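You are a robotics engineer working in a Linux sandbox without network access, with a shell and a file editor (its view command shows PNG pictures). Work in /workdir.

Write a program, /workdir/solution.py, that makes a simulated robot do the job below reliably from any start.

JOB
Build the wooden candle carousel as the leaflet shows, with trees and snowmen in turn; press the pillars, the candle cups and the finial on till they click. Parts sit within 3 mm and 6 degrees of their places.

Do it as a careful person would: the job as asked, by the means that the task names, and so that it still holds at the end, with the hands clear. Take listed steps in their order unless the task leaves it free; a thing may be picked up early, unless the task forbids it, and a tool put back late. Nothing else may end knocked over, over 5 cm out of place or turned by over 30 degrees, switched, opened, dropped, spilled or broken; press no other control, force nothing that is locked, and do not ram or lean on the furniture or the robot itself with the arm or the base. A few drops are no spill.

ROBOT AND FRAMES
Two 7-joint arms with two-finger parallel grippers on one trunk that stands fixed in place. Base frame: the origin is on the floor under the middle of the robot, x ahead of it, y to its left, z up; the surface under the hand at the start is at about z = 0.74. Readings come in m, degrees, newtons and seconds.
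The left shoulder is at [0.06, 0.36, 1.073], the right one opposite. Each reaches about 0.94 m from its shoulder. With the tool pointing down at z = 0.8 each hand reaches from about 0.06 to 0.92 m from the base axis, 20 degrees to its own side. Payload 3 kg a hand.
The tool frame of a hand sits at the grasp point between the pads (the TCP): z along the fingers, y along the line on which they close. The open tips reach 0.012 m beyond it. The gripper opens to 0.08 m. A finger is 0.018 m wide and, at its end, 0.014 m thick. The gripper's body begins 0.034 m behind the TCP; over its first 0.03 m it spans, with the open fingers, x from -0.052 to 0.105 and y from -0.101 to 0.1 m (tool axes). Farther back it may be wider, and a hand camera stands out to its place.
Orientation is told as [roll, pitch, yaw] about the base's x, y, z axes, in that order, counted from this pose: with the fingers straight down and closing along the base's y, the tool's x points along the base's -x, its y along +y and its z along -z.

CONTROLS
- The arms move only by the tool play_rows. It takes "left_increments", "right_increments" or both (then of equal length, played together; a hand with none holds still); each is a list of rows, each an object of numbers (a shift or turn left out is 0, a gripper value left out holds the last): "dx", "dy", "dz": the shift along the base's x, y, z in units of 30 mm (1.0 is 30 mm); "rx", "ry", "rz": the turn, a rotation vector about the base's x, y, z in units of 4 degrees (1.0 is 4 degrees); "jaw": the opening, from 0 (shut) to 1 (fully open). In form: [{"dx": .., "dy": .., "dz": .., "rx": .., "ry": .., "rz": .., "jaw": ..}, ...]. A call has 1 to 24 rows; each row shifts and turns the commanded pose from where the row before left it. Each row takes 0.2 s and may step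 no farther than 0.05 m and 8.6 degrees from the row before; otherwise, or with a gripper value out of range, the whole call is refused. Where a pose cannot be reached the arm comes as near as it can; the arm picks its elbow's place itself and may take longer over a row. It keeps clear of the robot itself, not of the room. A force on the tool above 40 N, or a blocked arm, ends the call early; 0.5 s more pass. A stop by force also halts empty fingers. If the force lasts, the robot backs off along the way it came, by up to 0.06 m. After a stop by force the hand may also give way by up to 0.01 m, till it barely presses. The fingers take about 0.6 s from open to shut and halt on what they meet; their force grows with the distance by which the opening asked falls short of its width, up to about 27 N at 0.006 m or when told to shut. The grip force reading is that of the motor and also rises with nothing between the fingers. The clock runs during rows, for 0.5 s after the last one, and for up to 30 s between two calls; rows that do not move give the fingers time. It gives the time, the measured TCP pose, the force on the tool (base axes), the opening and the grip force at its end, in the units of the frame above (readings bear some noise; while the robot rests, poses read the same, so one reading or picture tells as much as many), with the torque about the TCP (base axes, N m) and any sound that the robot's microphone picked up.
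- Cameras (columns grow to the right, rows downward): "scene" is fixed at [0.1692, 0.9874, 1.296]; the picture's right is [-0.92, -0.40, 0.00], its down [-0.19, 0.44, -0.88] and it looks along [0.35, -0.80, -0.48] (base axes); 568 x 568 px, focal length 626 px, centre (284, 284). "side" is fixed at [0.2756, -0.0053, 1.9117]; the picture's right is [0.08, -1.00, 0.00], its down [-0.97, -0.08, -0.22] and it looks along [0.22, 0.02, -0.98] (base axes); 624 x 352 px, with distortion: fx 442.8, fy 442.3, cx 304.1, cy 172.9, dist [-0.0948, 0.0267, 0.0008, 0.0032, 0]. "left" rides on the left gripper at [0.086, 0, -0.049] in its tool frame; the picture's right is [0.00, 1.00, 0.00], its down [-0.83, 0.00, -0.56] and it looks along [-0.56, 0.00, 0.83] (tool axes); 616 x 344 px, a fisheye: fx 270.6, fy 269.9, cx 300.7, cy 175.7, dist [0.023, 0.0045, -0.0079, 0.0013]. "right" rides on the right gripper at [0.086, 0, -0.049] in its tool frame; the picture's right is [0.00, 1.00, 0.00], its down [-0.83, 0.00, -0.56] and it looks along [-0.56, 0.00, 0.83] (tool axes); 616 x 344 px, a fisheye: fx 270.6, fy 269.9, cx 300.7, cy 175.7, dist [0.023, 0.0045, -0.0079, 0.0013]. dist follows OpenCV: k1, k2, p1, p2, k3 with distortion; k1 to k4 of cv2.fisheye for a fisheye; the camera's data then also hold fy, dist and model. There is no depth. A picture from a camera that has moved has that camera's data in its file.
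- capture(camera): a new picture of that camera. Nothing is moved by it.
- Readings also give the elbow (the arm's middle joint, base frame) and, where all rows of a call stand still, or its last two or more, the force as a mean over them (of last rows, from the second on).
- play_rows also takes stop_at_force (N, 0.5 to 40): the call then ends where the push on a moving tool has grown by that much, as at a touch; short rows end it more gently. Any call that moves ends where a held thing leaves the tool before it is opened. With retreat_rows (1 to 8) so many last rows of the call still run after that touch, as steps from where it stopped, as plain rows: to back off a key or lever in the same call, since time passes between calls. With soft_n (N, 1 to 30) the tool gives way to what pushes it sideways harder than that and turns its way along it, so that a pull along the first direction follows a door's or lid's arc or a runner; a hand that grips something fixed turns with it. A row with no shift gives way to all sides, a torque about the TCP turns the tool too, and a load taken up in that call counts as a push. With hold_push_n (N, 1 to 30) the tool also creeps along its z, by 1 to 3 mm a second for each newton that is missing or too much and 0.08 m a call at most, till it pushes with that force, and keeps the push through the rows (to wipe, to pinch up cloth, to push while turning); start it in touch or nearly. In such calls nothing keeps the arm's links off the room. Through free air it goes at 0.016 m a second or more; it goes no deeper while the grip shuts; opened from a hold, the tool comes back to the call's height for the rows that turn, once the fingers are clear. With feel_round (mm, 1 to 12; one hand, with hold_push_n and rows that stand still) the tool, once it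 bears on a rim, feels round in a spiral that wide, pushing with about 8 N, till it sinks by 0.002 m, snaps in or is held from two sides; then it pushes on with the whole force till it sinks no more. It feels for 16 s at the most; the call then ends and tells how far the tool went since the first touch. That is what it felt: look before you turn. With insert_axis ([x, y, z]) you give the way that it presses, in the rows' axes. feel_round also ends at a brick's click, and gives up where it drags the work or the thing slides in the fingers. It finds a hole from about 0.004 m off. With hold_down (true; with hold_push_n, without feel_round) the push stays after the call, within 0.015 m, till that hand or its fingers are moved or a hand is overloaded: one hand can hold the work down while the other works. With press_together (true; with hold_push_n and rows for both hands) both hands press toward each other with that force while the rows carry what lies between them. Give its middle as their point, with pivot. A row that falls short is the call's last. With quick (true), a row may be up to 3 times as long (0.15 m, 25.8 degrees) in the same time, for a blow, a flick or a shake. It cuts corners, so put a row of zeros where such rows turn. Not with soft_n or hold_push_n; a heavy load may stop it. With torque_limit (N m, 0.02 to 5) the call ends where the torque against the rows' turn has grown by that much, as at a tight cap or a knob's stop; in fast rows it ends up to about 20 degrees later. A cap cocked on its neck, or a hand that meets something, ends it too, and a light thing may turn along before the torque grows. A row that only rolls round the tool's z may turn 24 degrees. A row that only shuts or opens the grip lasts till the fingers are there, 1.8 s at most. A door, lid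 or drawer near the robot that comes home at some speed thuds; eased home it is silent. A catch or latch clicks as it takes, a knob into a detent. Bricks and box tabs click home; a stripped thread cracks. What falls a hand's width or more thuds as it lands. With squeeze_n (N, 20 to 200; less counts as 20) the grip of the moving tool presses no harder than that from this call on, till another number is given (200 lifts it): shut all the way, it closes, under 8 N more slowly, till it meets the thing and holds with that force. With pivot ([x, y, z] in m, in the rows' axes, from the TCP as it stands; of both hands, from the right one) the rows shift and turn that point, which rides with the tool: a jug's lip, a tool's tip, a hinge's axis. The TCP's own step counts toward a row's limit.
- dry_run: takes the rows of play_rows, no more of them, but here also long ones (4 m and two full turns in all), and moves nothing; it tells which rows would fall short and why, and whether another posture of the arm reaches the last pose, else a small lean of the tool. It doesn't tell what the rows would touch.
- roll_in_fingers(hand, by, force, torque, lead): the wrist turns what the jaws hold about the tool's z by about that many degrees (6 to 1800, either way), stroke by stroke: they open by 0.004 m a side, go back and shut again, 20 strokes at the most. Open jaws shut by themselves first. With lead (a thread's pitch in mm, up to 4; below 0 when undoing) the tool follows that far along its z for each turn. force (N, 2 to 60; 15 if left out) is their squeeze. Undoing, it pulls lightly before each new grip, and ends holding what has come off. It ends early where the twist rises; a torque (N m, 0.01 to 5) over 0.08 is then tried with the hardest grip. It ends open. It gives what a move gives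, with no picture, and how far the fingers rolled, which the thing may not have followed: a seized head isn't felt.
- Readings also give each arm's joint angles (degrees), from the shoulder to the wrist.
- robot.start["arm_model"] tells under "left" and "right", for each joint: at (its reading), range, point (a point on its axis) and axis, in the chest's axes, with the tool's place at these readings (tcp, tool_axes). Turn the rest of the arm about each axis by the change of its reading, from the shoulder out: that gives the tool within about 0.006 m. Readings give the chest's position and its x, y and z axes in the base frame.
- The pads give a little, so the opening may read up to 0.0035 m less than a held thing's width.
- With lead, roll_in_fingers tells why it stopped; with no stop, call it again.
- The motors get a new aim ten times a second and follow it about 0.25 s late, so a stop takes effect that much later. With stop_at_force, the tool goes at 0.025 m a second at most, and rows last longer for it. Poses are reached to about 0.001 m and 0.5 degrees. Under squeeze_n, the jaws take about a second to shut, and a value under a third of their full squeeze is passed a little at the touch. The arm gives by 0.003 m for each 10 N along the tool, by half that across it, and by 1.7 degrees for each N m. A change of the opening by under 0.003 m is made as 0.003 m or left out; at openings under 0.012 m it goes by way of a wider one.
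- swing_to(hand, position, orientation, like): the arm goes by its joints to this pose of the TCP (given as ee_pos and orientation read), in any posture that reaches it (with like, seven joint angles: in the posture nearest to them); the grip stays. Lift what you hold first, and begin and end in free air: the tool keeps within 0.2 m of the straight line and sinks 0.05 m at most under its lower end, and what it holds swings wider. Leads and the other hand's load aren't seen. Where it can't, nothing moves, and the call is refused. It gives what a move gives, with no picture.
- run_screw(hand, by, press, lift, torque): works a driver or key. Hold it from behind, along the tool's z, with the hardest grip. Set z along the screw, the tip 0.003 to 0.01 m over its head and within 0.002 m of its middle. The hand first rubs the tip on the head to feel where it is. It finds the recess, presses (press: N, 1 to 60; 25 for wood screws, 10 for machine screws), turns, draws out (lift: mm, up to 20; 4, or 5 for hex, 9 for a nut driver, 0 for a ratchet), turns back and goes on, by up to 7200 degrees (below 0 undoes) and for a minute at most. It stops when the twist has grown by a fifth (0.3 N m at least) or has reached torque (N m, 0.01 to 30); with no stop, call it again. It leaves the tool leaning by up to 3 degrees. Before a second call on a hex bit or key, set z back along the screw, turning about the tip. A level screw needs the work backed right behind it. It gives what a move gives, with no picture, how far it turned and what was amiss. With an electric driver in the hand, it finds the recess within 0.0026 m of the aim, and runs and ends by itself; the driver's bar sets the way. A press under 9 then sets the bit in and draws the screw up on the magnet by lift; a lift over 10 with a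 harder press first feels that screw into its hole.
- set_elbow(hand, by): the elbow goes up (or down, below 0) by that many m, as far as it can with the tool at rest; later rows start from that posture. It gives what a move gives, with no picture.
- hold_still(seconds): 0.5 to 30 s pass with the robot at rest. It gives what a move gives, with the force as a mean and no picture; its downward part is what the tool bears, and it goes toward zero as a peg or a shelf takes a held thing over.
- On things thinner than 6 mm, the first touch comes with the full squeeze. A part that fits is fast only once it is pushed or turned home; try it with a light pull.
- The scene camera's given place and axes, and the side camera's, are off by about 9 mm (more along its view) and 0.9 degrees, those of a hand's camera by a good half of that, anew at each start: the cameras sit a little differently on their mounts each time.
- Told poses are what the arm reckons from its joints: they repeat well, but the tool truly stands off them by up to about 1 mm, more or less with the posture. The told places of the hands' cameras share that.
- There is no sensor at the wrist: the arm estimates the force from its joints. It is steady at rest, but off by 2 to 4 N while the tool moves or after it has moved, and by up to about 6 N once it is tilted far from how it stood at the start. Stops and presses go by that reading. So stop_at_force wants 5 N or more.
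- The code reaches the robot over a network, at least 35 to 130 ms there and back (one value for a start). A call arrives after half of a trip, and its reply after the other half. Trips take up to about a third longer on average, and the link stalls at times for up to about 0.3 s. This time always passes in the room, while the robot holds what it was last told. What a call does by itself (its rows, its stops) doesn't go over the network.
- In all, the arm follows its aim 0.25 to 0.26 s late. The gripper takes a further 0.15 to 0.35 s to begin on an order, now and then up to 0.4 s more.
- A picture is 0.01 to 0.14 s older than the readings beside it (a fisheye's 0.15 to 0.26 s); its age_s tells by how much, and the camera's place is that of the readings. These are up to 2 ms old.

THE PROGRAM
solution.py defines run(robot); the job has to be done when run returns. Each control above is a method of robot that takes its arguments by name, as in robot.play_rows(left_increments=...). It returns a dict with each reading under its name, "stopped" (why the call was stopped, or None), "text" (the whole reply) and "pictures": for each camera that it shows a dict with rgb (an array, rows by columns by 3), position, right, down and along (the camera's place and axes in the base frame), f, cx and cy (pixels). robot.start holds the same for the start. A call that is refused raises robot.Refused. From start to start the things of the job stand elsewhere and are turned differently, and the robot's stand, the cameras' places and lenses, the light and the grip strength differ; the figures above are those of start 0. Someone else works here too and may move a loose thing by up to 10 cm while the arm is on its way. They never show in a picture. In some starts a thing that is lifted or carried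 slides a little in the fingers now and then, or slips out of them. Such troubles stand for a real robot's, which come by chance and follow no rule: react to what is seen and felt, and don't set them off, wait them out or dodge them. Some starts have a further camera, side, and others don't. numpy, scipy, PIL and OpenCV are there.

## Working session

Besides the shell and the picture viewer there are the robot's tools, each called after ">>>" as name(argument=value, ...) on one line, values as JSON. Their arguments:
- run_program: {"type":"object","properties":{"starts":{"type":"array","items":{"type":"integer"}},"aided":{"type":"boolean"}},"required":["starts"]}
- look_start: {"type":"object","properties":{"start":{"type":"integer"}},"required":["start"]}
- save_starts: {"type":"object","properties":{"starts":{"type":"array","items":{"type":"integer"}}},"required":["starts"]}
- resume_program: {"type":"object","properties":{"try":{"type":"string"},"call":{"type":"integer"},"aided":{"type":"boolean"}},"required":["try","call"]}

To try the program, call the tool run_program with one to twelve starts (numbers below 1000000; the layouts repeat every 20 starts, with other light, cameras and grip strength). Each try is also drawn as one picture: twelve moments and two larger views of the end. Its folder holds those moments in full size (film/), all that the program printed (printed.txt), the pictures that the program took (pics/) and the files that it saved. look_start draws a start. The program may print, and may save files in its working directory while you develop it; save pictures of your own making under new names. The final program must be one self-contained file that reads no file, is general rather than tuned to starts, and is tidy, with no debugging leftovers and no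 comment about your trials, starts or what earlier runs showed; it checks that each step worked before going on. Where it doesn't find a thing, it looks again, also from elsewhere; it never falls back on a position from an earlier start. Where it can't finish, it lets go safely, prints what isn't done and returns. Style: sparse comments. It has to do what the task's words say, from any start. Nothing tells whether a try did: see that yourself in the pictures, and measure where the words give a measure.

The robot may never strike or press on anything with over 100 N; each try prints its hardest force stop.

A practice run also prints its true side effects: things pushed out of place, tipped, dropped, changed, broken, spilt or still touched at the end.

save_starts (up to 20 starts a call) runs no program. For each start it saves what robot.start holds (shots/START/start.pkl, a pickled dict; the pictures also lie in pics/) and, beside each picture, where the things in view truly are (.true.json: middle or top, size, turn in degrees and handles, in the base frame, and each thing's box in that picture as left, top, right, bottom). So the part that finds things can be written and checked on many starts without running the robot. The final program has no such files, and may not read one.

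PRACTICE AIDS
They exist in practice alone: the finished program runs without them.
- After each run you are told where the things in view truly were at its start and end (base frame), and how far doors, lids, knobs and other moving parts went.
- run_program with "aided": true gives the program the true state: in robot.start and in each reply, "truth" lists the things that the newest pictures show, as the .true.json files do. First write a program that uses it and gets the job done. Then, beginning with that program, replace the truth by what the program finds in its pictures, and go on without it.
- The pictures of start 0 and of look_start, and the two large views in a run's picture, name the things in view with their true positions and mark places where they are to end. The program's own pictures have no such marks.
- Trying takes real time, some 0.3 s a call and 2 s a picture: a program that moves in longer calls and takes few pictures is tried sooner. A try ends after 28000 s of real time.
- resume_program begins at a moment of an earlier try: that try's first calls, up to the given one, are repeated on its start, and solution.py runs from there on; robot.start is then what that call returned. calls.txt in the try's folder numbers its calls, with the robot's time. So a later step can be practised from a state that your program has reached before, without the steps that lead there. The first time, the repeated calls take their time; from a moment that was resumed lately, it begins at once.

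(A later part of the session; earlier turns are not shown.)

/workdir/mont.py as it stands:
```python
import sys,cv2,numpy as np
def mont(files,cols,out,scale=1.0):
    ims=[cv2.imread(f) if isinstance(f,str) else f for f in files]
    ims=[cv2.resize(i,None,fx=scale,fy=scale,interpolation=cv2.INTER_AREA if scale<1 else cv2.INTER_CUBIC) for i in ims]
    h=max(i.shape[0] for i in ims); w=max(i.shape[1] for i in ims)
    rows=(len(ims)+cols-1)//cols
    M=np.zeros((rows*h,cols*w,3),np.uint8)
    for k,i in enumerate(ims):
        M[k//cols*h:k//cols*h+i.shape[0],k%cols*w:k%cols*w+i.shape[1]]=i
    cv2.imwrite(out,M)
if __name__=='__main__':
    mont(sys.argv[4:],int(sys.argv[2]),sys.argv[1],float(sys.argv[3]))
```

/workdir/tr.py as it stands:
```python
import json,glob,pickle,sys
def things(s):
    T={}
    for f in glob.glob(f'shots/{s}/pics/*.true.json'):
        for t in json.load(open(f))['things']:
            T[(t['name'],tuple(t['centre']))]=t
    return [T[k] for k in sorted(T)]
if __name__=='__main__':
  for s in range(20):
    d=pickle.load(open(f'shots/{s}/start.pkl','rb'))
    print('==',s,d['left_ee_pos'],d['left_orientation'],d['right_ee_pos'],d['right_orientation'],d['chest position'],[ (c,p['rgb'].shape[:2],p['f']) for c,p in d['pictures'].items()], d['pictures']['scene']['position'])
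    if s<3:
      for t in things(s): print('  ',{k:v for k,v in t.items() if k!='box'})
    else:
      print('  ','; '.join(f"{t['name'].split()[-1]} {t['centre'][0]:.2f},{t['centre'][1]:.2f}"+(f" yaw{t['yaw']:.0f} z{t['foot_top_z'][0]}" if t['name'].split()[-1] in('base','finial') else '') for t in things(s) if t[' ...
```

View /workdir/v/a.jpg

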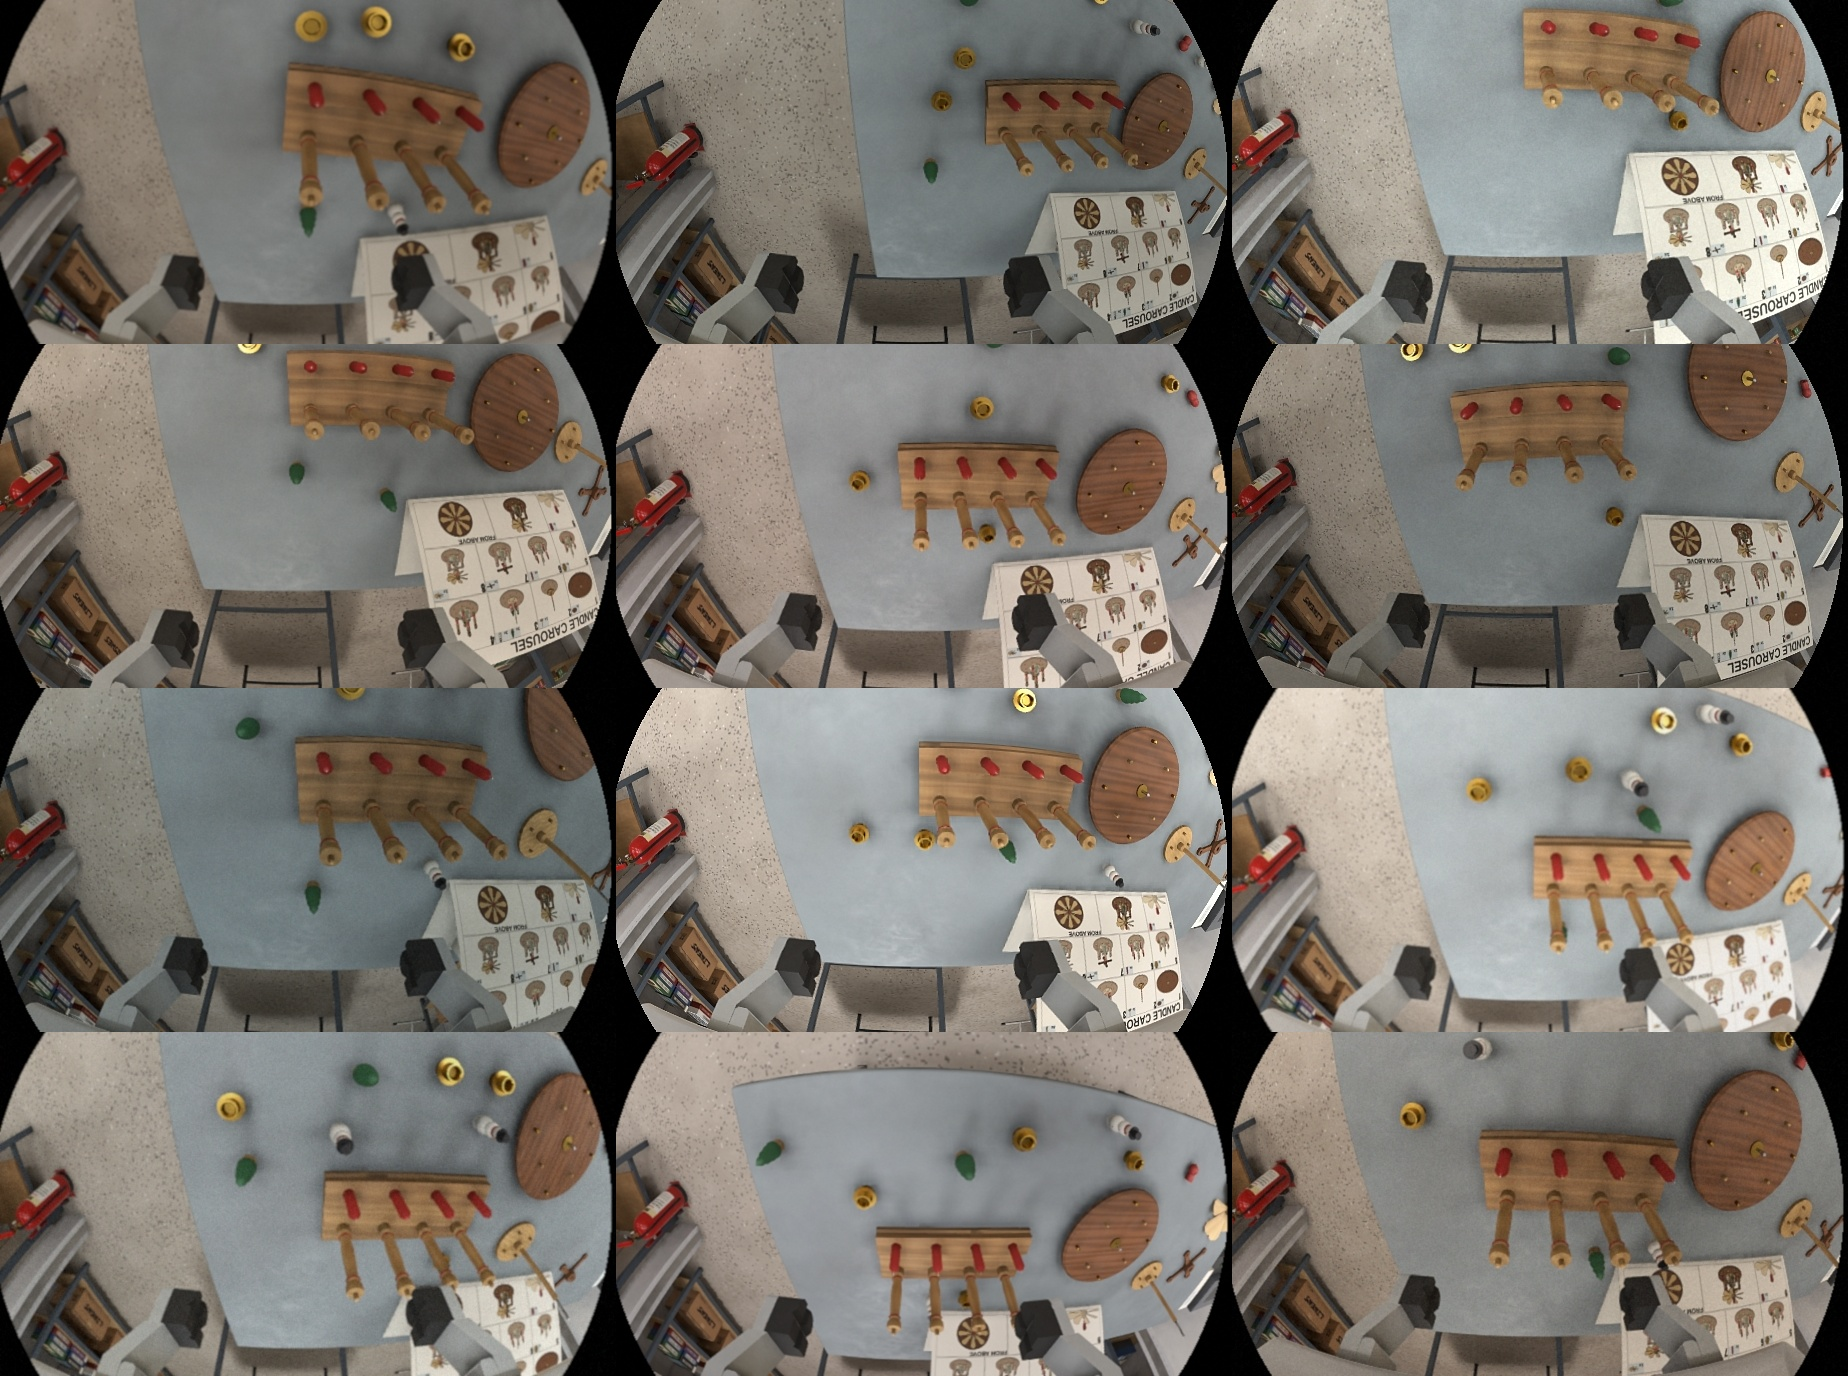

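View /workdir/v/b.jpg

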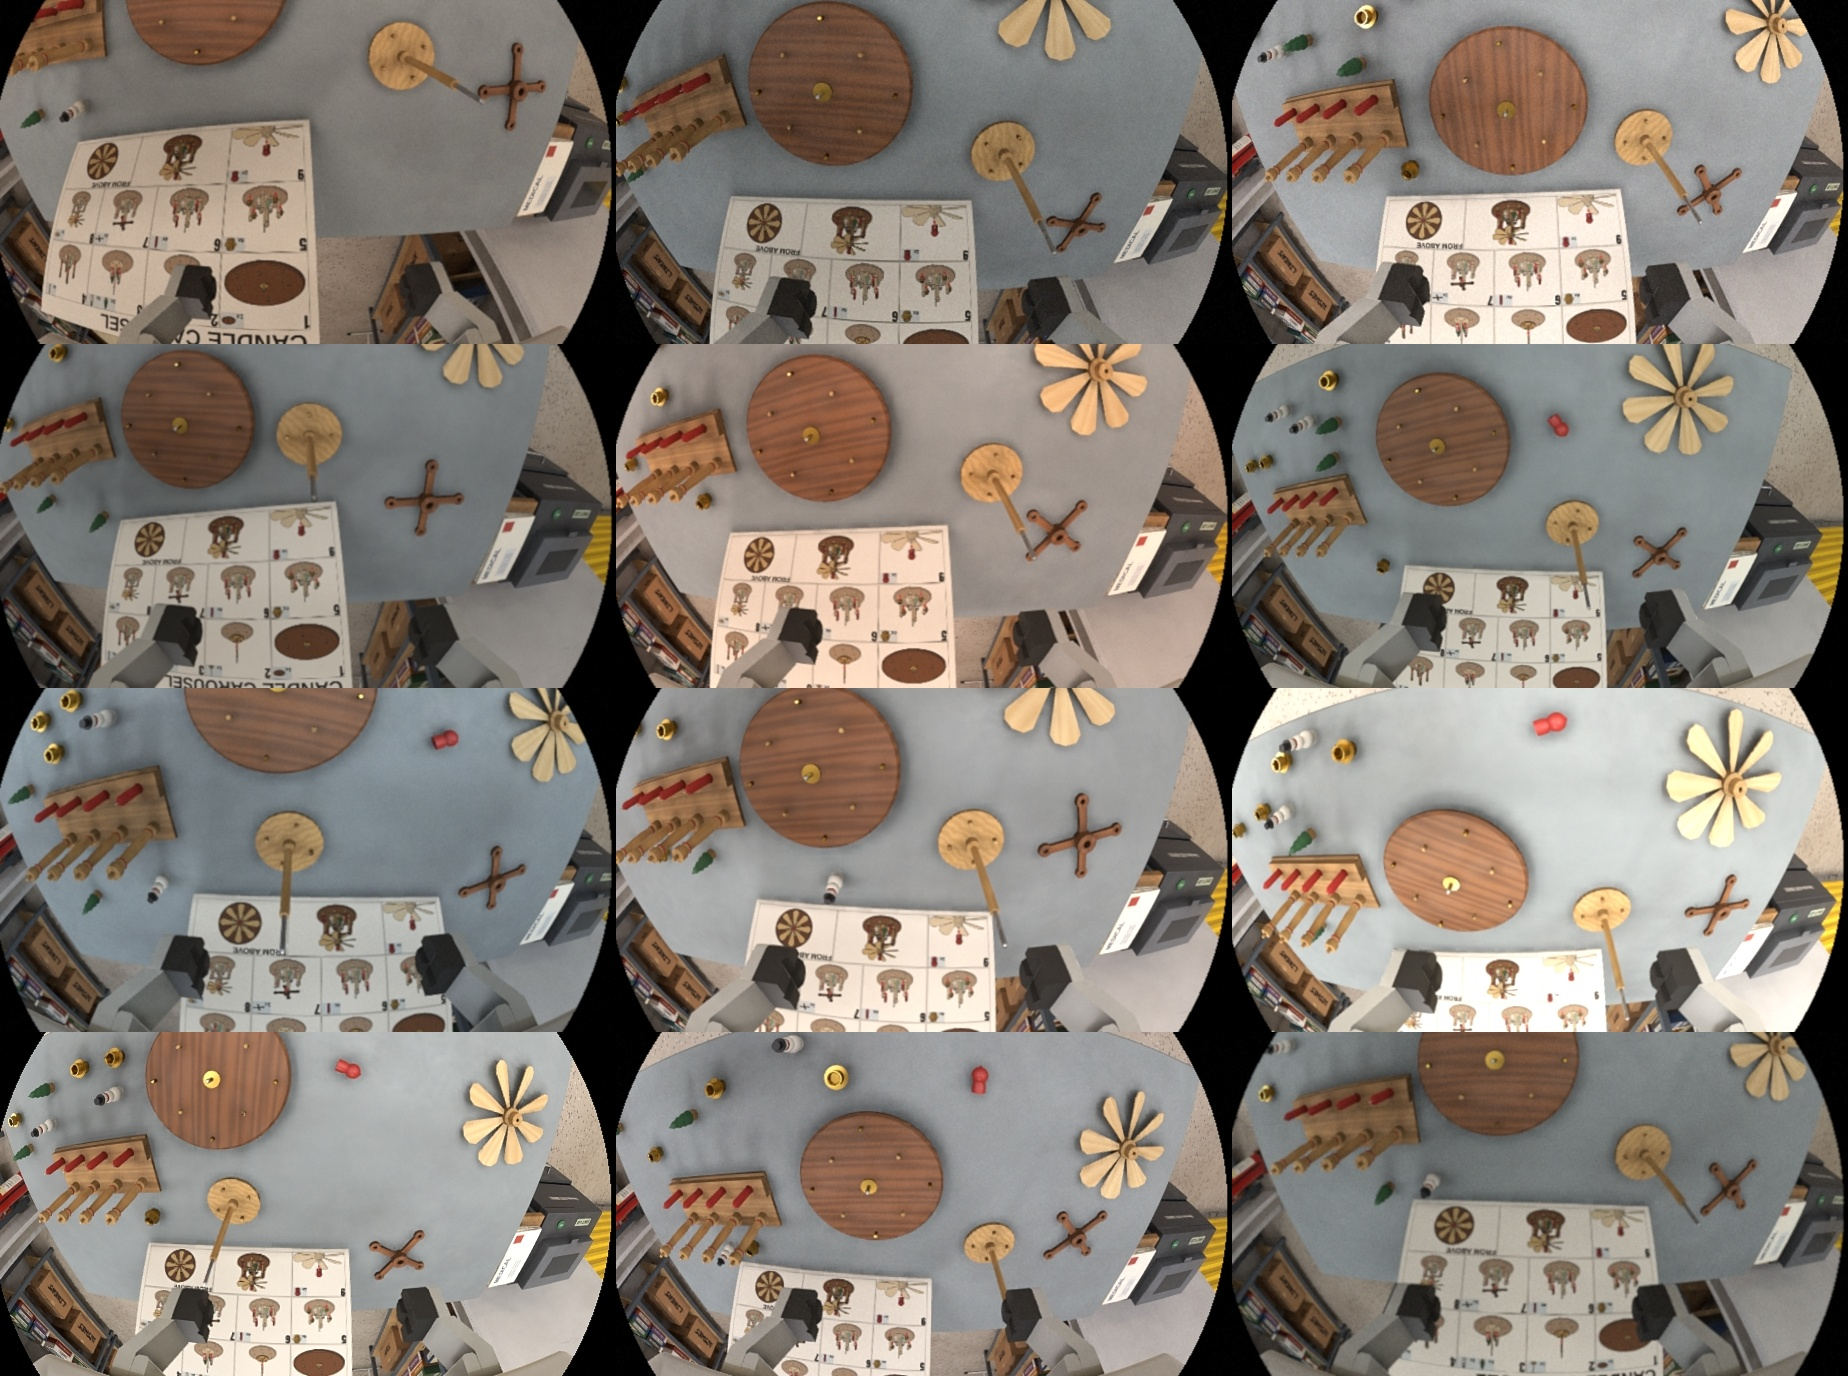

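```bash
cd /workdir; cat > cam.py <<'E'
import numpy as np, json, cv2, pickle
def ray(p,uv):
    uv=np.atleast_2d(np.asarray(uv,float))
    x=(uv[:,0]-p['cx'])/p['f']; y=(uv[:,1]-p['cy'])/p.get('fy',p['f'])
    if p.get('model')=='fisheye':
        rd=np.hypot(x,y)+1e-12; th=rd.copy(); k=p['dist']
        for _ in range(8):
            t2=th*th; th=rd/(1+t2*(k[0]+t2*(k[1]+t2*(k[2]+t2*k[3]))))
        d=np.c_[x/rd*np.sin(th),y/rd*np.sin(th),np.cos(th)]
    else:
        d=np.c_[x,y,np.ones(len(x))]
    R=np.array([p['right'],p['down'],p['along']])
    d=d@R
    return d/np.linalg.norm(d,axis=1)[:,None]
def proj(p,X):
    R=np.array([p['right'],p['down'],p['along']])
    c=(np.atleast_2d(X)-np.array(p['position']))@R.T
    if p.get('model')=='fisheye':
        r=np.hypot(c[:,0],c[:,1])+1e-12; th=np.arctan2(r,c[:,2]); k=p['dist']; t2=th*th
        s=th*(1+t2*(k[0]+t2*(k[1]+t2*(k[2]+t2*k[3]))))/r
    else: s=1/c[:,2]
    return np.c_[p['cx']+p['f']*c[:,0]*s,p['cy']+p.get('fy',p['f'])*c[:,1]*s]
def plane(p,uv,z):
    d=ray(p,uv); o=np.array(p['position'])
    return o+d*((z-o[2])/d[:,2])[:,None]
def tri(obs):
    A=np.zeros((3,3));b=np.zeros(3)
    for p,uv in obs:
        d=ray(p,uv)[0]; M=np.eye(3)-np.outer(d,d); A+=M; b+=M@np.array(p['position'])
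    return np.linalg.solve(A,b)
E
python3 -c "
from cam import *
d=pickle.load(open('shots/0/start.pkl','rb'))['pictures']
print(plane(d['left'],[(310,121),(79,142)],0.745))
print(plane(d['scene'],[(195,276),(108,264),(278,200)],0.742))
print(tri([(d['scene'],(101,123)),(d['left'],(319,343))]))
print(tri([(d['scene'],(219,87)),(d['side'],(435,8))]))
print(plane(d['scene'],[(433,303)],0.75))
"
```

```text
[[ 0.74072872  0.15050985  0.745     ]
 [ 0.75985367 -0.26828338  0.745     ]]
[[ 0.73633474  0.10688649  0.742     ]
 [ 0.91656595  0.13186475  0.742     ]
 [ 0.75273323 -0.31047094  0.742     ]]
[0.86075103 0.155242   1.01353296]
[ 0.87743568 -0.25677832  1.01094278]
[[0.30502016 0.04118069 0.75      ]]
```

```bash
cd /workdir; cat > xlib.py <<'E'
import numpy as np, cv2, pickle, time
from scipy.spatial.transform import Rotation as Rot
R0=np.diag([-1.,1.,-1.])
def ori(roll=0,pitch=0,yaw=0): return Rot.from_euler('xyz',[roll,pitch,yaw],degrees=True).as_matrix()@R0
CAMP=np.array([0.086,0,-0.049])
class X:
    def __init__(s,robot):
        s.r=robot; s.last=robot.start; s.n=0; s.log=[]
    def pos(s,h): return np.array(s.last[h+'_ee_pos'])
    def rot(s,h): return ori(*s.last[h+'_orientation'])
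    def play(s,h,rows,**k):
        t=time.time()
        s.last=s.r.play_rows(**{h+'_increments':rows},**k)
        s.show(h,'play %d %s'%(len(rows),k)); return s.last
    def show(s,h,tag=''):
        L=s.last
        extra={k:v for k,v in L.items() if not k.startswith(('left_','right_','chest','pictures','text','truth','time_s','arm_model')) and v is not None}
        print(tag,'t',L['time_s'],L[h+'_ee_pos'],L[h+'_orientation'],'F',L[h+'_ft_force'],'T',L[h+'_torque'],'w',L[h+'_width'],L[h+'_grip_force'],extra,list(L.get('pictures',{})))
    def rows(s,h,p,R=None,step=0.04,turn=7,jaw=None):
        d=np.asarray(p)-s.pos(h)
        rv=np.zeros(3) if R is None else Rot.from_matrix(R@s.rot(h).T).as_rotvec(degrees=True)
        n=int(max(1,np.ceil(np.linalg.norm(d)/step),np.ceil(np.linalg.norm(rv)/turn)))
        row=dict(zip(('dx','dy','dz','rx','ry','rz'),map(float,np.r_[d/n/0.03,rv/n/4])))
        if jaw is not None: row['jaw']=jaw
        return [dict(row) for _ in range(n)]
    def go(s,h,p,R=None,step=0.04,turn=7,jaw=None,**k):
        rows=s.rows(h,p,R,step,turn,jaw)
        while rows:
            s.play(h,rows[:24],**k); rows=rows[24:]
            if s.last['stopped']: break
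        return s.last
    def jaw(s,h,w,**k): return s.play(h,[{'jaw':w/0.08}],**k)
    def snap(s,cam,name):
        r=s.r.capture(camera=cam); p=r['pictures'][cam]
        if 'left_ee_pos' in r: s.last=r
        p=dict(p); p['state']={k:v for k,v in s.last.items() if k not in('pictures','text')}
        pickle.dump(p,open(f'{name}.pkl','wb')); cv2.imwrite(f'{name}.png',p['rgb'][...,::-1])
        return p
    def camgo(s,h,c,R,**k): return s.go(h,np.asarray(c)-R@CAMP,R,**k)
    def lookat(s,h,t,dist,R,**k):
        a=R@np.array([-0.563,0,0.826]); return s.camgo(h,np.asarray(t)-a*dist,R,**k)
E
cat xlib.py > solution.py; cat >> solution.py <<'E'
def run(robot):
    x=X(robot)
    x.go('right',[0.45,-0.45,1.05])
    print(x.last['text'])
    x.go('left',[0.6,0.1375,1.1])
    R=ori(0,-31,0)
    for j,(u) in enumerate((0.78,0.5,0.2)):
        for i,y in enumerate((0.07,-0.06,-0.17)):
            t=np.array([0.745+0.125*u+(0.15-y)*0.04,y,0.745+0.268*u])
            x.lookat('left',t,0.15,R) if not(j==2 and i>0) else x.lookat('left',t+[0,0.0,0.03],0.22,R)
            x.snap('left',f'leaf{j}{i}')
            if j==2 and i==0: break
        x.go('left',x.pos('left')+[0,0,0.0])
    r=robot.capture(camera='left'); print(r['text'], r.keys())
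E
```

```text
(no output)
```

>>> run_program(starts=[0])

```text
start 0: the program ran to its end; ended at 19 s after 20 calls; force stops 0; side effects: none; picture: runs/002_start0/film.png
truly, at the start (base frame, m): carousel base middle [0.538, 0.014, 0.761], turned -95.0 degrees; carousel turntable middle [0.634, 0.27, 0.835], turned 33.0 degrees; wooden snowman middle [0.337, -0.073, 0.77], turned -56.0 degrees; red candle middle [0.524, -0.174, 0.779], turned -96.0 degrees; wooden fir tree middle [0.346, -0.311, 0.771], turned 138.0 degrees; red candle middle [0.518, -0.234, 0.779], turned -96.0 degrees; wooden snowman middle [0.685, -0.229, 0.77], turned 179.0 degrees; red candle middle [0.512, -0.293, 0.779], turned -96.0 degrees; wooden fir tree middle [0.686, -0.359, 0.771], turned 129.0 degrees; red candle middle [0.506, -0.353, 0.779], turned -96.0 degrees; carousel top frame middle [0.656, 0.484, 0.751], turned -122.0 degrees; carousel fan middle [0.402, 0.396, 0.757], turned 39.0 degrees; carousel pillar middle [0.587, -0.18, 0.81], turned -96.0 degrees; candle cup middle [0.332, -0.179, 0.754], turned 172.0 degrees; carousel pillar middle [0.581, -0.24, 0.81], turned -96.0 degrees; candle cup middle [0.447, -0.188, 0.754], turned 2.0 degrees
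truly, at the end (base frame, m): carousel base middle [0.538, 0.014, 0.761], turned -95.0 degrees; carousel turntable middle [0.634, 0.27, 0.835], turned 33.0 degrees; wooden snowman middle [0.337, -0.073, 0.77], turned -56.0 degrees; red candle middle [0.524, -0.174, 0.779], turned -96.0 degrees; wooden fir tree middle [0.346, -0.311, 0.771], turned 138.0 degrees; red candle middle [0.518, -0.234, 0.779], turned -96.0 degrees; wooden snowman middle [0.685, -0.229, 0.77], turned 179.0 degrees; red candle middle [0.512, -0.293, 0.779], turned -96.0 degrees; wooden fir tree middle [0.686, -0.359, 0.771], turned 129.0 degrees; red candle middle [0.506, -0.353, 0.779], turned -96.0 degrees; carousel top frame middle [0.656, 0.484, 0.751], turned -122.0 degrees; carousel fan middle [0.402, 0.396, 0.757], turned 39.0 degrees; carousel pillar middle [0.587, -0.18, 0.81], turned -96.0 degrees; candle cup middle [0.332, -0.179, 0.754], turned 172.0 degrees; carousel pillar middle [0.581, -0.24, 0.81], turned -96.0 degrees; candle cup middle [0.447, -0.188, 0.754], turned 2.0 degrees
s z of: [180.0, -240.0]
chest position: [0.0002, 0.0002, 1.0732]
chest axes: [[1.0, -0.0001, -0.0002], [0.0001, 1.0, 0.0], [0.0002, 0.0, 1.0]]
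play 3 {} t 2.6 [0.5993, 0.1379, 1.1004] [0.0, -0.1, 0.1] F [0.2, -1.2, -0.6] T [-0.08, 0.0, 0.15] w 0.0801 0.0 {"left joints allow a turn about the tool's z of": [230.0, -90.0]} []
play 6 {} t 5.2 [0.8088, 0.071, 1.0198] [-0.1, -30.8, 0.2] F [0.4, -0.4, -0.9] T [0.0, -0.23, 0.05] w 0.0801 0.1 {"left joints allow a turn about the tool's z of": [260.0, -120.0]} []
play 4 {} t 7.6 [0.8144, -0.0613, 1.0182] [0.1, -31.0, -0.3] F [0.4, -0.9, 2.1] T [-0.2, 0.03, 0.12] w 0.0801 0.1 {"left joints allow a turn about the tool's z of": [260.0, -90.0]} []
play 3 {} t 8.9 [0.8149, -0.0978, 1.0179] [0.1, -31.0, -0.4] F [0.6, 0.8, 0.6] T [0.03, -0.08, 0.3] w 0.0801 0.1 {'left hand out of reach, approached as far as the arm can': 'row 2 (row 2: the arm is stretched; short by 0.035 m and 0.0 degrees)', "left joints allow a turn about the tool's z of": [250.0, -80.0]} []
play 1 {} t 9.8 [0.8149, -0.0977, 1.0183] [0.1, -31.0, -0.4] F [0.8, 1.0, 0.7] T [0.0, -0.06, 0.3] w 0.0801 0.2 {"left joints allow a turn about the tool's z of": [250.0, -80.0]} []
play 5 {} t 11.8 [0.7732, 0.0689, 0.9444] [0.0, -31.4, 0.1] F [0.9, 0.7, 0.6] T [-0.13, 0.09, 0.06] w 0.0801 0.1 {"left joints allow a turn about the tool's z of": [270.0, -120.0]} []
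play 4 {} t 13.4 [0.7787, -0.0591, 0.9431] [-0.1, -30.8, 0.4] F [-0.1, -0.8, 0.6] T [0.12, 0.02, 0.04] w 0.0801 0.1 {"left joints allow a turn about the tool's z of": [270.0, -100.0]} []
play 3 {} t 14.8 [0.7825, -0.1501, 0.9441] [-0.2, -30.7, 0.0] F [-0.1, -0.1, 0.2] T [0.14, -0.14, 0.24] w 0.0801 0.0 {'left hand out of reach, approached as far as the arm can': 'row 3 (row 3: the arm is stretched; short by 0.02 m and 0.0 degrees)', "left joints allow a turn about the tool's z of": [260.0, -70.0]} []
play 1 {} t 15.8 [0.7826, -0.1502, 0.9441] [-0.2, -30.7, 0.0] F [0.0, -0.1, 0.2] T [0.11, -0.15, 0.25] w 0.0801 0.2 {"left joints allow a turn about the tool's z of": [260.0, -70.0]} []
play 6 {} t 17.9 [0.7351, 0.0703, 0.8637] [-0.1, -31.3, -0.2] F [-0.3, -1.2, 0.2] T [0.12, -0.01, 0.21] w 0.0801 0.0 {"left joints allow a turn about the tool's z of": [280.0, -130.0]} []
play 1 {} t 18.9 [0.7354, 0.0702, 0.8637] [0.0, -31.1, -0.1] F [-0.4, -0.5, 0.1] T [0.02, -0.05, 0.19] w 0.0801 0.1 {"left joints allow a turn about the tool's z of": [280.0, -130.0]} []
taken dict_keys(['stopped', 'text', 'taken', 'pictures'])
```

```bash
cd /workdir; ls -R runs/002_start0 | head -60; cat runs/002_start0/calls.txt | cut -c1-250| head; head -30 runs/002_start0/printed.txt; cd runs/002_start0; python3 -c "
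import cv2,glob,sys
sys.path.insert(0,'/workdir')
from mont import mont
fs=sorted(glob.glob('**/leaf*.png',recursive=True));print(fs)
mont([cv2.imread(f)[::-1,::-1].copy() for f in fs[:3]+fs[3:]],2,'/workdir/v/a.jpg',1.5)
"
```

```text
runs/002_start0:
calls.txt
film
film.png
leaf00.pkl
leaf00.png
leaf01.pkl
leaf01.png
leaf02.pkl
leaf02.png
leaf10.pkl
leaf10.png
leaf11.pkl
leaf11.png
leaf12.pkl
leaf12.png
leaf20.pkl
leaf20.png
pics
printed.txt
solution.py

runs/002_start0/film:
00_0s.png
01_0s.png
02_5s.png
03_5s.png
04_5s.png
05_12s.png
06_12s.png
07_18s.png
08_18s.png
09_18s.png
10_19s.png
11_19s.png

runs/002_start0/pics:
000_left.json
000_left.png
000_right.json
000_right.png
000_scene.json
000_scene.png
000_side.json
000_side.png
005_left.json
005_left.png
007_left.json
007_left.png
009_left.json
009_left.png
013_left.json
013_left.png
015_left.json
015_left.png
017_left.json
017_left.png
021_left.json
021_left.png
023_left.json
1 1.4 s play_rows
2 2.6 s play_rows
3 5.2 s play_rows
4 5.2 s capture
5 7.6 s play_rows
6 7.7 s capture
7 8.9 s play_rows
8 9.0 s capture
9 9.8 s play_rows
10 11.8 s play_rows
play 4 {} t 1.4 [0.4497, -0.4502, 1.0496] [0.1, -0.1, 0.1] F [1.5, 1.9, -1.0] T [-0.14, 0.03, -0.05] w 0.0801 0.1 {"right joints allow a turn about the tool's z of": [180.0, -240.0]} []
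time_s: 1.4
left_ee_pos: [0.6801, 0.1372, 1.0479]
left_orientation: [0.0, 0.1, 0.1]
left_ft_force: [-0.1, 0.1, 0.4]
left_torque: [-0.16, -0.11, -0.05]
left_width: 0.0801
left_grip_force: 0.0
left_joint angles: [17.9, 20.4, 2.2, 94.3, -0.8, 65.4, 20.4]
left_elbow: [0.2371, 0.2991, 1.3401]
right_ee_pos: [0.4497, -0.4502, 1.0496]
right_orientation: [0.1, -0.1, 0.1]
right_ft_force: [1.5, 1.9, -1.0]
right_torque: [-0.14, 0.03, -0.05]
right_width: 0.0801
right_grip_force: 0.1
right_joint angles: [-6.9, -24.7, -5.9, 147.3, -2.8, 57.2, -10.9]
right_elbow: [0.0019, -0.3621, 1.3939]
right joints allow a turn about the tool's z of: [180.0, -240.0]
chest position: [0.0002, 0.0002, 1.0732]
chest axes: [[1.0, -0.0001, -0.0002], [0.0001, 1.0, 0.0], [0.0002, 0.0, 1.0]]
play 3 {} t 2.6 [0.5993, 0.1379, 1.1004] [0.0, -0.1, 0.1] F [0.2, -1.2, -0.6] T [-0.08, 0.0, 0.15] w 0.0801 0.0 {"left joints allow a turn about the tool's z of": [230.0, -90.0]} []
play 6 {} t 5.2 [0.8088, 0.071, 1.0198] [-0.1, -30.8, 0.2] F [0.4, -0.4, -0.9] T [0.0, -0.23, 0.05] w 0.0801 0.1 {"left joints allow a turn about the tool's z of": [260.0, -120.0]} []
play 4 {} t 7.6 [0.8144, -0.0613, 1.0182] [0.1, -31.0, -0.3] F [0.4, -0.9, 2.1] T [-0.2, 0.03, 0.12] w 0.0801 0.1 {"left joints allow a turn about the tool's z of": [260.0, -90.0]} []
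play 3 {} t 8.9 [0.8149, -0.0978, 1.0179] [0.1, -31.0, -0.4] F [0.6, 0.8, 0.6] T [0.03, -0.08, 0.3] w 0.0801 0.1 {'left hand out of reach, approached as far as the arm can': 'row 2 (row 2: the arm is stretched; short by 0.035 m and 0.0 degrees)', "left joints allow a turn about the tool's z of": [250.0, -80.0]} []
play 1 {} t 9.8 [0.8149, -0.0977, 1.0183] [0.1, -31.0, -0.4] F [0.8, 1.0, 0.7] T [0.0, -0.06, 0.3] w 0.0801 0.2 {"left joints allow a turn about the tool's z of": [250.0, -80.0]} []
play 5 {} t 11.8 [0.7732, 0.0689, 0.9444] [0.0, -31.4, 0.1] F [0.9, 0.7, 0.6] T [-0.13, 0.09, 0.06] w 0.0801 0.1 {"left joints allow a turn about the tool's z of": [270.0, -120.0]} []
play 4 {} t 13.4 [0.7787, -0.0591, 0.9431] [-0.1, -30.8, 0.4] F [-0.1, -0.8, 0.6] T [0.12, 0.02, 0.04] w 0.0801 0.1 {"left joints allow a turn about the tool's z of": [270.0, -100.0]} []
play 3 {} t 14.8 [0.7825, -0.1501, 0.9441] [-0.2, -30.7, 0.0] F [-0.1, -0.1, 0.2] T [0.14, -0.14, 0.24] w 0.0801 0.0 {'left hand out of reach, approached as far as the arm can': 'row 3 (row 3: the arm is stretched; short by 0.02 m and 0.0 degrees)', "left joints allow a turn about the tool's z of": [260.0, -70.0]} []
play 1 {} t 15.8 [0.7826, -0.1502, 0.9441] [-0.2, -30.7, 0.0] F [0.0, -0.1, 0.2] T [0.11, -0.15, 0.25] w 0.0801 0.2 {"left joints allow a turn about the tool's z of": [260.0, -70.0]} []
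['leaf00.png', 'leaf01.png', 'leaf02.png', 'leaf10.png', 'leaf11.png', 'leaf12.png', 'leaf20.png']
```

View /workdir/v/a.jpg

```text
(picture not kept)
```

```bash
cd /workdir; python3 -c "
from tr import *
for t in things(7): print(t['name'],t['centre'],t['yaw'])
from cam import *
d=pickle.load(open('shots/7/start.pkl','rb'))['pictures']
print(plane(d['left'],[(757-616,902-688),(995-616,912-688)],0.745))
print(plane(d['right'],[(859-616,833-688),(925-616,839-688)],0.755))
"
cat xlib.py > solution.py; cat >> solution.py <<'E'
def run(robot):
    x=X(robot)
    T={}
    for t in robot.start['truth']: T.setdefault(t['name'],[]).append(np.array(t['centre']))
    B=T['carousel base'][0]; B[2]=0.762
    x.go('right',[0.45,-0.35,1.1])
    k=0
    for h in ('left','right'):
        if h=='right':
            x.go('left',x.pos('left')*[1,1,0]+[0,0,1.05],ori()); x.go('left',[0.45,0.55,1.1]); x.go('right',[0.55,0.1,1.05])
        for yaw,pitch,dist in ((0,0,0.25),(0,0,0.17),(0,-20,0.2),(0,20,0.2),(-45,0,0.22),(-90,0,0.27),(-45,20,0.2),(0,10,0.25),(45,0,0.25),(90,0,0.27),(0,0,0.3)):
            x.lookat(h,B,dist,ori(0,pitch,yaw)); x.snap(h,f'base_{h}_{k:02d}'); k+=1
        if h=='left':
            x.go(h,x.pos(h)*[1,1,0]+[0,0,1.05])
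            tt=T['carousel turntable'][0]
            for i,(z,pitch,dist) in enumerate(((0.9,-25,0.19),(0.8,-25,0.19),(0.76,-20,0.15))):
                x.lookat(h,[tt[0],tt[1],z],dist,ori(0,pitch,0)); x.snap(h,f'tt_{i}')
            x.go(h,x.pos(h)+[-0.03,0,0.2])
            fr=T['carousel top frame'][0]
            x.go(h,[fr[0]-0.1,fr[1],1.05],ori())
            for i,(pitch,dist) in enumerate(((20,0.16),(0,0.13),(-25,0.13))):
                x.lookat(h,fr,dist,ori(0,pitch,0)); x.snap(h,f'frame_{i}')
            x.go(h,x.pos(h)+[0,0,0.1])
            fr=T['carousel fan'][0]
            for i,(pitch,dist) in enumerate(((20,0.2),(0,0.14),(-25,0.16))):
                x.lookat(h,fr,dist,ori(0,pitch,0)); x.snap(h,f'fan_{i}')
            x.go(h,x.pos(h)+[0,0,0.2])
    h='right'
    x.go(h,[0.5,-0.1,1.0],ori())
    x.lookat(h,[0.63,-0.07,0.82],0.17,ori(0,-25,0)); x.snap(h,'rack0')
    x.lookat(h,[0.60,-0.07,0.79],0.15,ori(0,-20,0)); x.snap(h,'rack1')
    x.go(h,[0.5,-0.1,0.95],ori())
    for n in ('candle cup','wooden fir tree','wooden snowman'):
        t=min(T[n],key=lambda p:p[0])
        x.go(h,[t[0],t[1],0.9],ori())
        x.lookat(h,t,0.12,ori(0,0,0)); x.snap(h,n.split()[-1]+'0')
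        x.go(h,[t[0]+0.02,t[1],0.86],ori(0,-25,0))
        x.go(h,[t[0]+0.015,t[1],0.815],ori(0,-25,0)); x.snap(h,n.split()[-1]+'1')
        x.go(h,[t[0],t[1],0.9],ori())
    x.go('left',[0.5,0.25,1.05],ori())
    x.lookat('right',[0.5,0.25,1.1],0.3,ori(0,-56,90)); x.snap(h,'hand0')
    x.go('left',[0.5,0.25,1.05],ori(0,0,-90));x.snap(h,'hand1')
    x.go('left',[0.5,0.25,1.05],ori(0,0,0));x.go('left',[0.5,0.25,1.05],ori(0,0,90));x.snap(h,'hand2')
E
```

```text
candle cup [0.477, -0.161, 0.754] 82.0
candle cup [0.504, -0.066, 0.754] 52.0
carousel base [0.605, 0.172, 0.761] 93.0
carousel fan [0.47, 0.464, 0.757] -167.0
carousel pillar [0.657, 0.008, 0.81] -89.0
carousel pillar [0.658, -0.052, 0.81] -89.0
carousel top frame [0.706, 0.555, 0.751] -27.0
carousel turntable [0.711, 0.374, 0.835] 100.0
red candle [0.593, 0.007, 0.779] -89.0
red candle [0.594, -0.113, 0.779] -89.0
red candle [0.594, -0.053, 0.779] -89.0
red candle [0.595, -0.173, 0.779] -89.0
wooden fir tree [0.461, 0.101, 0.771] 11.0
wooden fir tree [0.729, -0.061, 0.771] 170.0
wooden snowman [0.421, 0.015, 0.77] 5.0
wooden snowman [0.776, 0.173, 0.77] -165.0
[[ 0.83690325 -0.00517726  0.745     ]
 [ 0.85128379  0.43667335  0.745     ]]
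[[ 0.70507897 -0.29053276  0.755     ]
 [ 0.71614059 -0.18968781  0.755     ]]
```

>>> run_program(starts=[7], aided=true)

```text
start 7: the program ran to its end; ended at 119 s after 106 calls; force stops 0; side effects: none; picture: runs/003_start7/film.png
truly, at the start (base frame, m): carousel base middle [0.605, 0.172, 0.761], turned 93.0 degrees; carousel turntable middle [0.711, 0.374, 0.835], turned 100.0 degrees; wooden snowman middle [0.776, 0.173, 0.77], turned -165.0 degrees; red candle middle [0.593, 0.007, 0.779], turned -89.0 degrees; wooden fir tree middle [0.729, -0.061, 0.771], turned 170.0 degrees; red candle middle [0.594, -0.053, 0.779], turned -89.0 degrees; wooden snowman middle [0.421, 0.015, 0.77], turned 5.0 degrees; red candle middle [0.594, -0.113, 0.779], turned -89.0 degrees; wooden fir tree middle [0.461, 0.101, 0.771], turned 11.0 degrees; red candle middle [0.595, -0.173, 0.779], turned -89.0 degrees; carousel top frame middle [0.706, 0.555, 0.751], turned -27.0 degrees; carousel fan middle [0.47, 0.464, 0.757], turned -167.0 degrees; carousel pillar middle [0.657, 0.008, 0.81], turned -89.0 degrees; candle cup middle [0.504, -0.066, 0.754], turned 52.0 degrees; carousel pillar middle [0.658, -0.052, 0.81], turned -89.0 degrees; candle cup middle [0.477, -0.161, 0.754], turned 82.0 degrees
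truly, at the end (base frame, m): carousel base middle [0.605, 0.172, 0.761], turned 93.0 degrees; carousel turntable middle [0.724, 0.373, 0.835], turned 100.0 degrees; wooden snowman middle [0.776, 0.173, 0.77], turned -165.0 degrees; red candle middle [0.593, 0.007, 0.779], turned -89.0 degrees; wooden fir tree middle [0.729, -0.061, 0.771], turned 170.0 degrees; red candle middle [0.594, -0.053, 0.779], turned -89.0 degrees; wooden snowman middle [0.421, 0.015, 0.77], turned 5.0 degrees; red candle middle [0.594, -0.113, 0.779], turned -89.0 degrees; wooden fir tree middle [0.461, 0.101, 0.771], turned 11.0 degrees; red candle middle [0.595, -0.173, 0.779], turned -89.0 degrees; carousel top frame middle [0.706, 0.555, 0.751], turned -27.0 degrees; carousel fan middle [0.47, 0.464, 0.757], turned -167.0 degrees; carousel pillar middle [0.657, 0.008, 0.81], turned -89.0 degrees; candle cup middle [0.504, -0.066, 0.754], turned 52.0 degrees; carousel pillar middle [0.658, -0.052, 0.81], turned -89.0 degrees; candle cup middle [0.477, -0.161, 0.754], turned 82.0 degrees
00.0, -300.0], 'stops so far': 1} []
play 2 {} t 95.5 [0.4756, 0.1017, 0.8146] [-0.1, -25.0, -0.3] F [-0.7, 1.1, -0.9] T [0.14, 0.14, -0.37] w 0.0799 0.1 {"right joints allow a turn about the tool's z of": [100.0, -310.0], 'stops so far': 1} []
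play 4 {} t 97.0 [0.4603, 0.1004, 0.901] [0.1, 0.0, 0.1] F [1.5, 0.3, 0.3] T [0.03, 0.27, -0.2] w 0.0799 0.1 {"right joints allow a turn about the tool's z of": [110.0, -250.0], 'stops so far': 1} []
play 3 {} t 98.3 [0.4211, 0.0142, 0.899] [0.2, 0.0, 0.1] F [-0.3, 0.7, 0.0] T [0.19, 0.12, -0.21] w 0.0799 0.0 {"right joints allow a turn about the tool's z of": [110.0, -250.0], 'stops so far': 1} []
play 3 {} t 99.5 [0.4399, 0.0156, 0.8201] [0.0, 0.1, 0.1] F [0.9, 0.3, 0.5] T [0.06, 0.12, -0.21] w 0.0799 0.0 {"right joints allow a turn about the tool's z of": [120.0, -290.0], 'stops so far': 1} []
play 4 {} t 100.9 [0.4413, 0.0147, 0.8612] [0.0, -25.0, 0.0] F [-2.1, 0.1, -1.5] T [0.19, -0.24, -0.31] w 0.0799 0.0 {"right joints allow a turn about the tool's z of": [110.0, -300.0], 'stops so far': 1} []
play 2 {} t 101.9 [0.4349, 0.0153, 0.8149] [-0.2, -25.1, 0.1] F [-0.3, 0.6, 1.2] T [0.14, 0.14, -0.28] w 0.0799 0.1 {"right joints allow a turn about the tool's z of": [110.0, -310.0], 'stops so far': 1} []
play 4 {} t 103.3 [0.4212, 0.0147, 0.8994] [0.0, -0.1, -0.3] F [0.1, 1.7, -1.5] T [0.04, 0.18, -0.28] w 0.0799 0.0 {"right joints allow a turn about the tool's z of": [110.0, -250.0], 'stops so far': 1} []
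play 8 {} t 105.5 [0.5003, 0.2505, 1.0503] [0.2, -0.1, 0.2] F [-1.2, 1.8, -1.2] T [-0.44, 0.05, -0.05] w 0.0799 0.0 {"left joints allow a turn about the tool's z of": [270.0, -100.0], 'stops so far': 1} []
play 15 {} t 109.2 [0.5002, 0.0388, 1.143] [0.0, -55.9, 90.1] F [1.5, -0.2, 1.4] T [0.16, 0.27, -0.3] w 0.0799 0.1 {"right joints allow a turn about the tool's z of": [220.0, -100.0], 'stops so far': 1} []
play 13 {} t 112.5 [0.5002, 0.2506, 1.0496] [-0.1, 0.3, -90.3] F [-0.5, 0.6, 1.0] T [-0.22, 0.05, 0.05] w 0.0799 0.0 {"left joints allow a turn about the tool's z of": [180.0, -190.0], 'stops so far': 1} []
play 13 {} t 115.8 [0.5004, 0.2501, 1.05] [-0.1, 0.1, 0.5] F [-2.3, 0.6, -0.1] T [-0.19, -0.19, 0.11] w 0.0799 0.0 {"left joints allow a turn about the tool's z of": [270.0, -100.0], 'stops so far': 1} []
play 13 {} t 119.0 [0.5004, 0.2511, 1.0501] [-0.1, 0.0, 89.8] F [-1.5, 0.5, 1.4] T [-0.12, -0.27, 0.04] w 0.0799 0.2 {"left joints allow a turn about the tool's z of": [360.0, -10.0], 'stops so far': 1} []
```

```bash
cd /workdir; cd runs/003_start7; grep -n -i -m5 -B3 "stop" printed.txt | cut -c1-400; python3 ../../mont.py ../../v/a.jpg 3 1 base_left_*.png; python3 ../../mont.py ../../v/b.jpg 2 1.5 tt_*.png frame_*.png
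```

```text
23-play 7 {} t 40.9 [0.4856, 0.4628, 0.8762] [0.1, 19.9, -0.1] F [-1.6, -0.6, 0.5] T [0.02, 0.03, -0.07] w 0.0799 0.1 {"left joints allow a turn about the tool's z of": [200.0, -130.0]} []
24-play 3 {} t 42.3 [0.4767, 0.4646, 0.8231] [-0.2, 0.0, -0.1] F [-0.6, -0.6, 0.6] T [-0.05, -0.01, 0.08] w 0.0799 0.0 {"left joints allow a turn about the tool's z of": [240.0, -180.0]} []
25-play 4 {} t 44.1 [0.4313, 0.4638, 0.8318] [0.6, -24.9, -0.2] F [-0.9, 1.3, 0.1] T [-0.23, -0.12, 0.19] w 0.0799 0.0 {"left joints allow a turn about the tool's z of": [240.0, -190.0]} []
26:play 6 {} t 46.3 [0.4332, 0.4622, 0.873] [0.3, -24.8, 0.5] F [-0.1, 2.0, -0.9] T [-0.41, -0.22, 0.19] w 0.0799 0.1 {'stopped': "stopped in row 2 (left hand): the arm was blocked (arm near the robot's body); the commanded pose is now the measured one", "left joints allow a turn about the tool's z of": [10.0, -210.0], 'stops so far': 1, 'stopped in row 2 (left hand)': "the arm was blocked (arm ne
27:play 5 {} t 48.7 [0.4332, 0.4624, 1.05] [-0.1, -0.2, 0.1] F [-2.0, 0.1, 0.9] T [-0.42, -0.1, 0.05] w 0.0799 0.1 {"left joints allow a turn about the tool's z of": [250.0, -120.0], 'stops so far': 1} []
28:play 3 {} t 49.9 [0.4499, 0.5505, 1.1002] [-0.2, -0.2, 0.0] F [-2.1, 1.2, 0.7] T [-0.11, -0.23, 0.05] w 0.0799 0.0 {"left joints allow a turn about the tool's z of": [240.0, -130.0], 'stops so far': 1} []
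29:play 12 {} t 52.9 [0.5504, 0.0998, 1.0511] [-0.2, 0.0, -0.1] F [0.5, 0.0, 0.0] T [0.29, 0.38, -0.1] w 0.0799 0.1 {"right joints allow a turn about the tool's z of": [70.0, -280.0], 'stops so far': 1} []
30:play 4 {} t 55.0 [0.5503, 0.1715, 0.9194] [0.0, 0.0, 0.0] F [-0.2, 0.5, 0.1] T [0.31, 0.04, -0.18] w 0.0799 0.0 {"right joints allow a turn about the tool's z of": [70.0, -280.0], 'stops so far': 1} []
```

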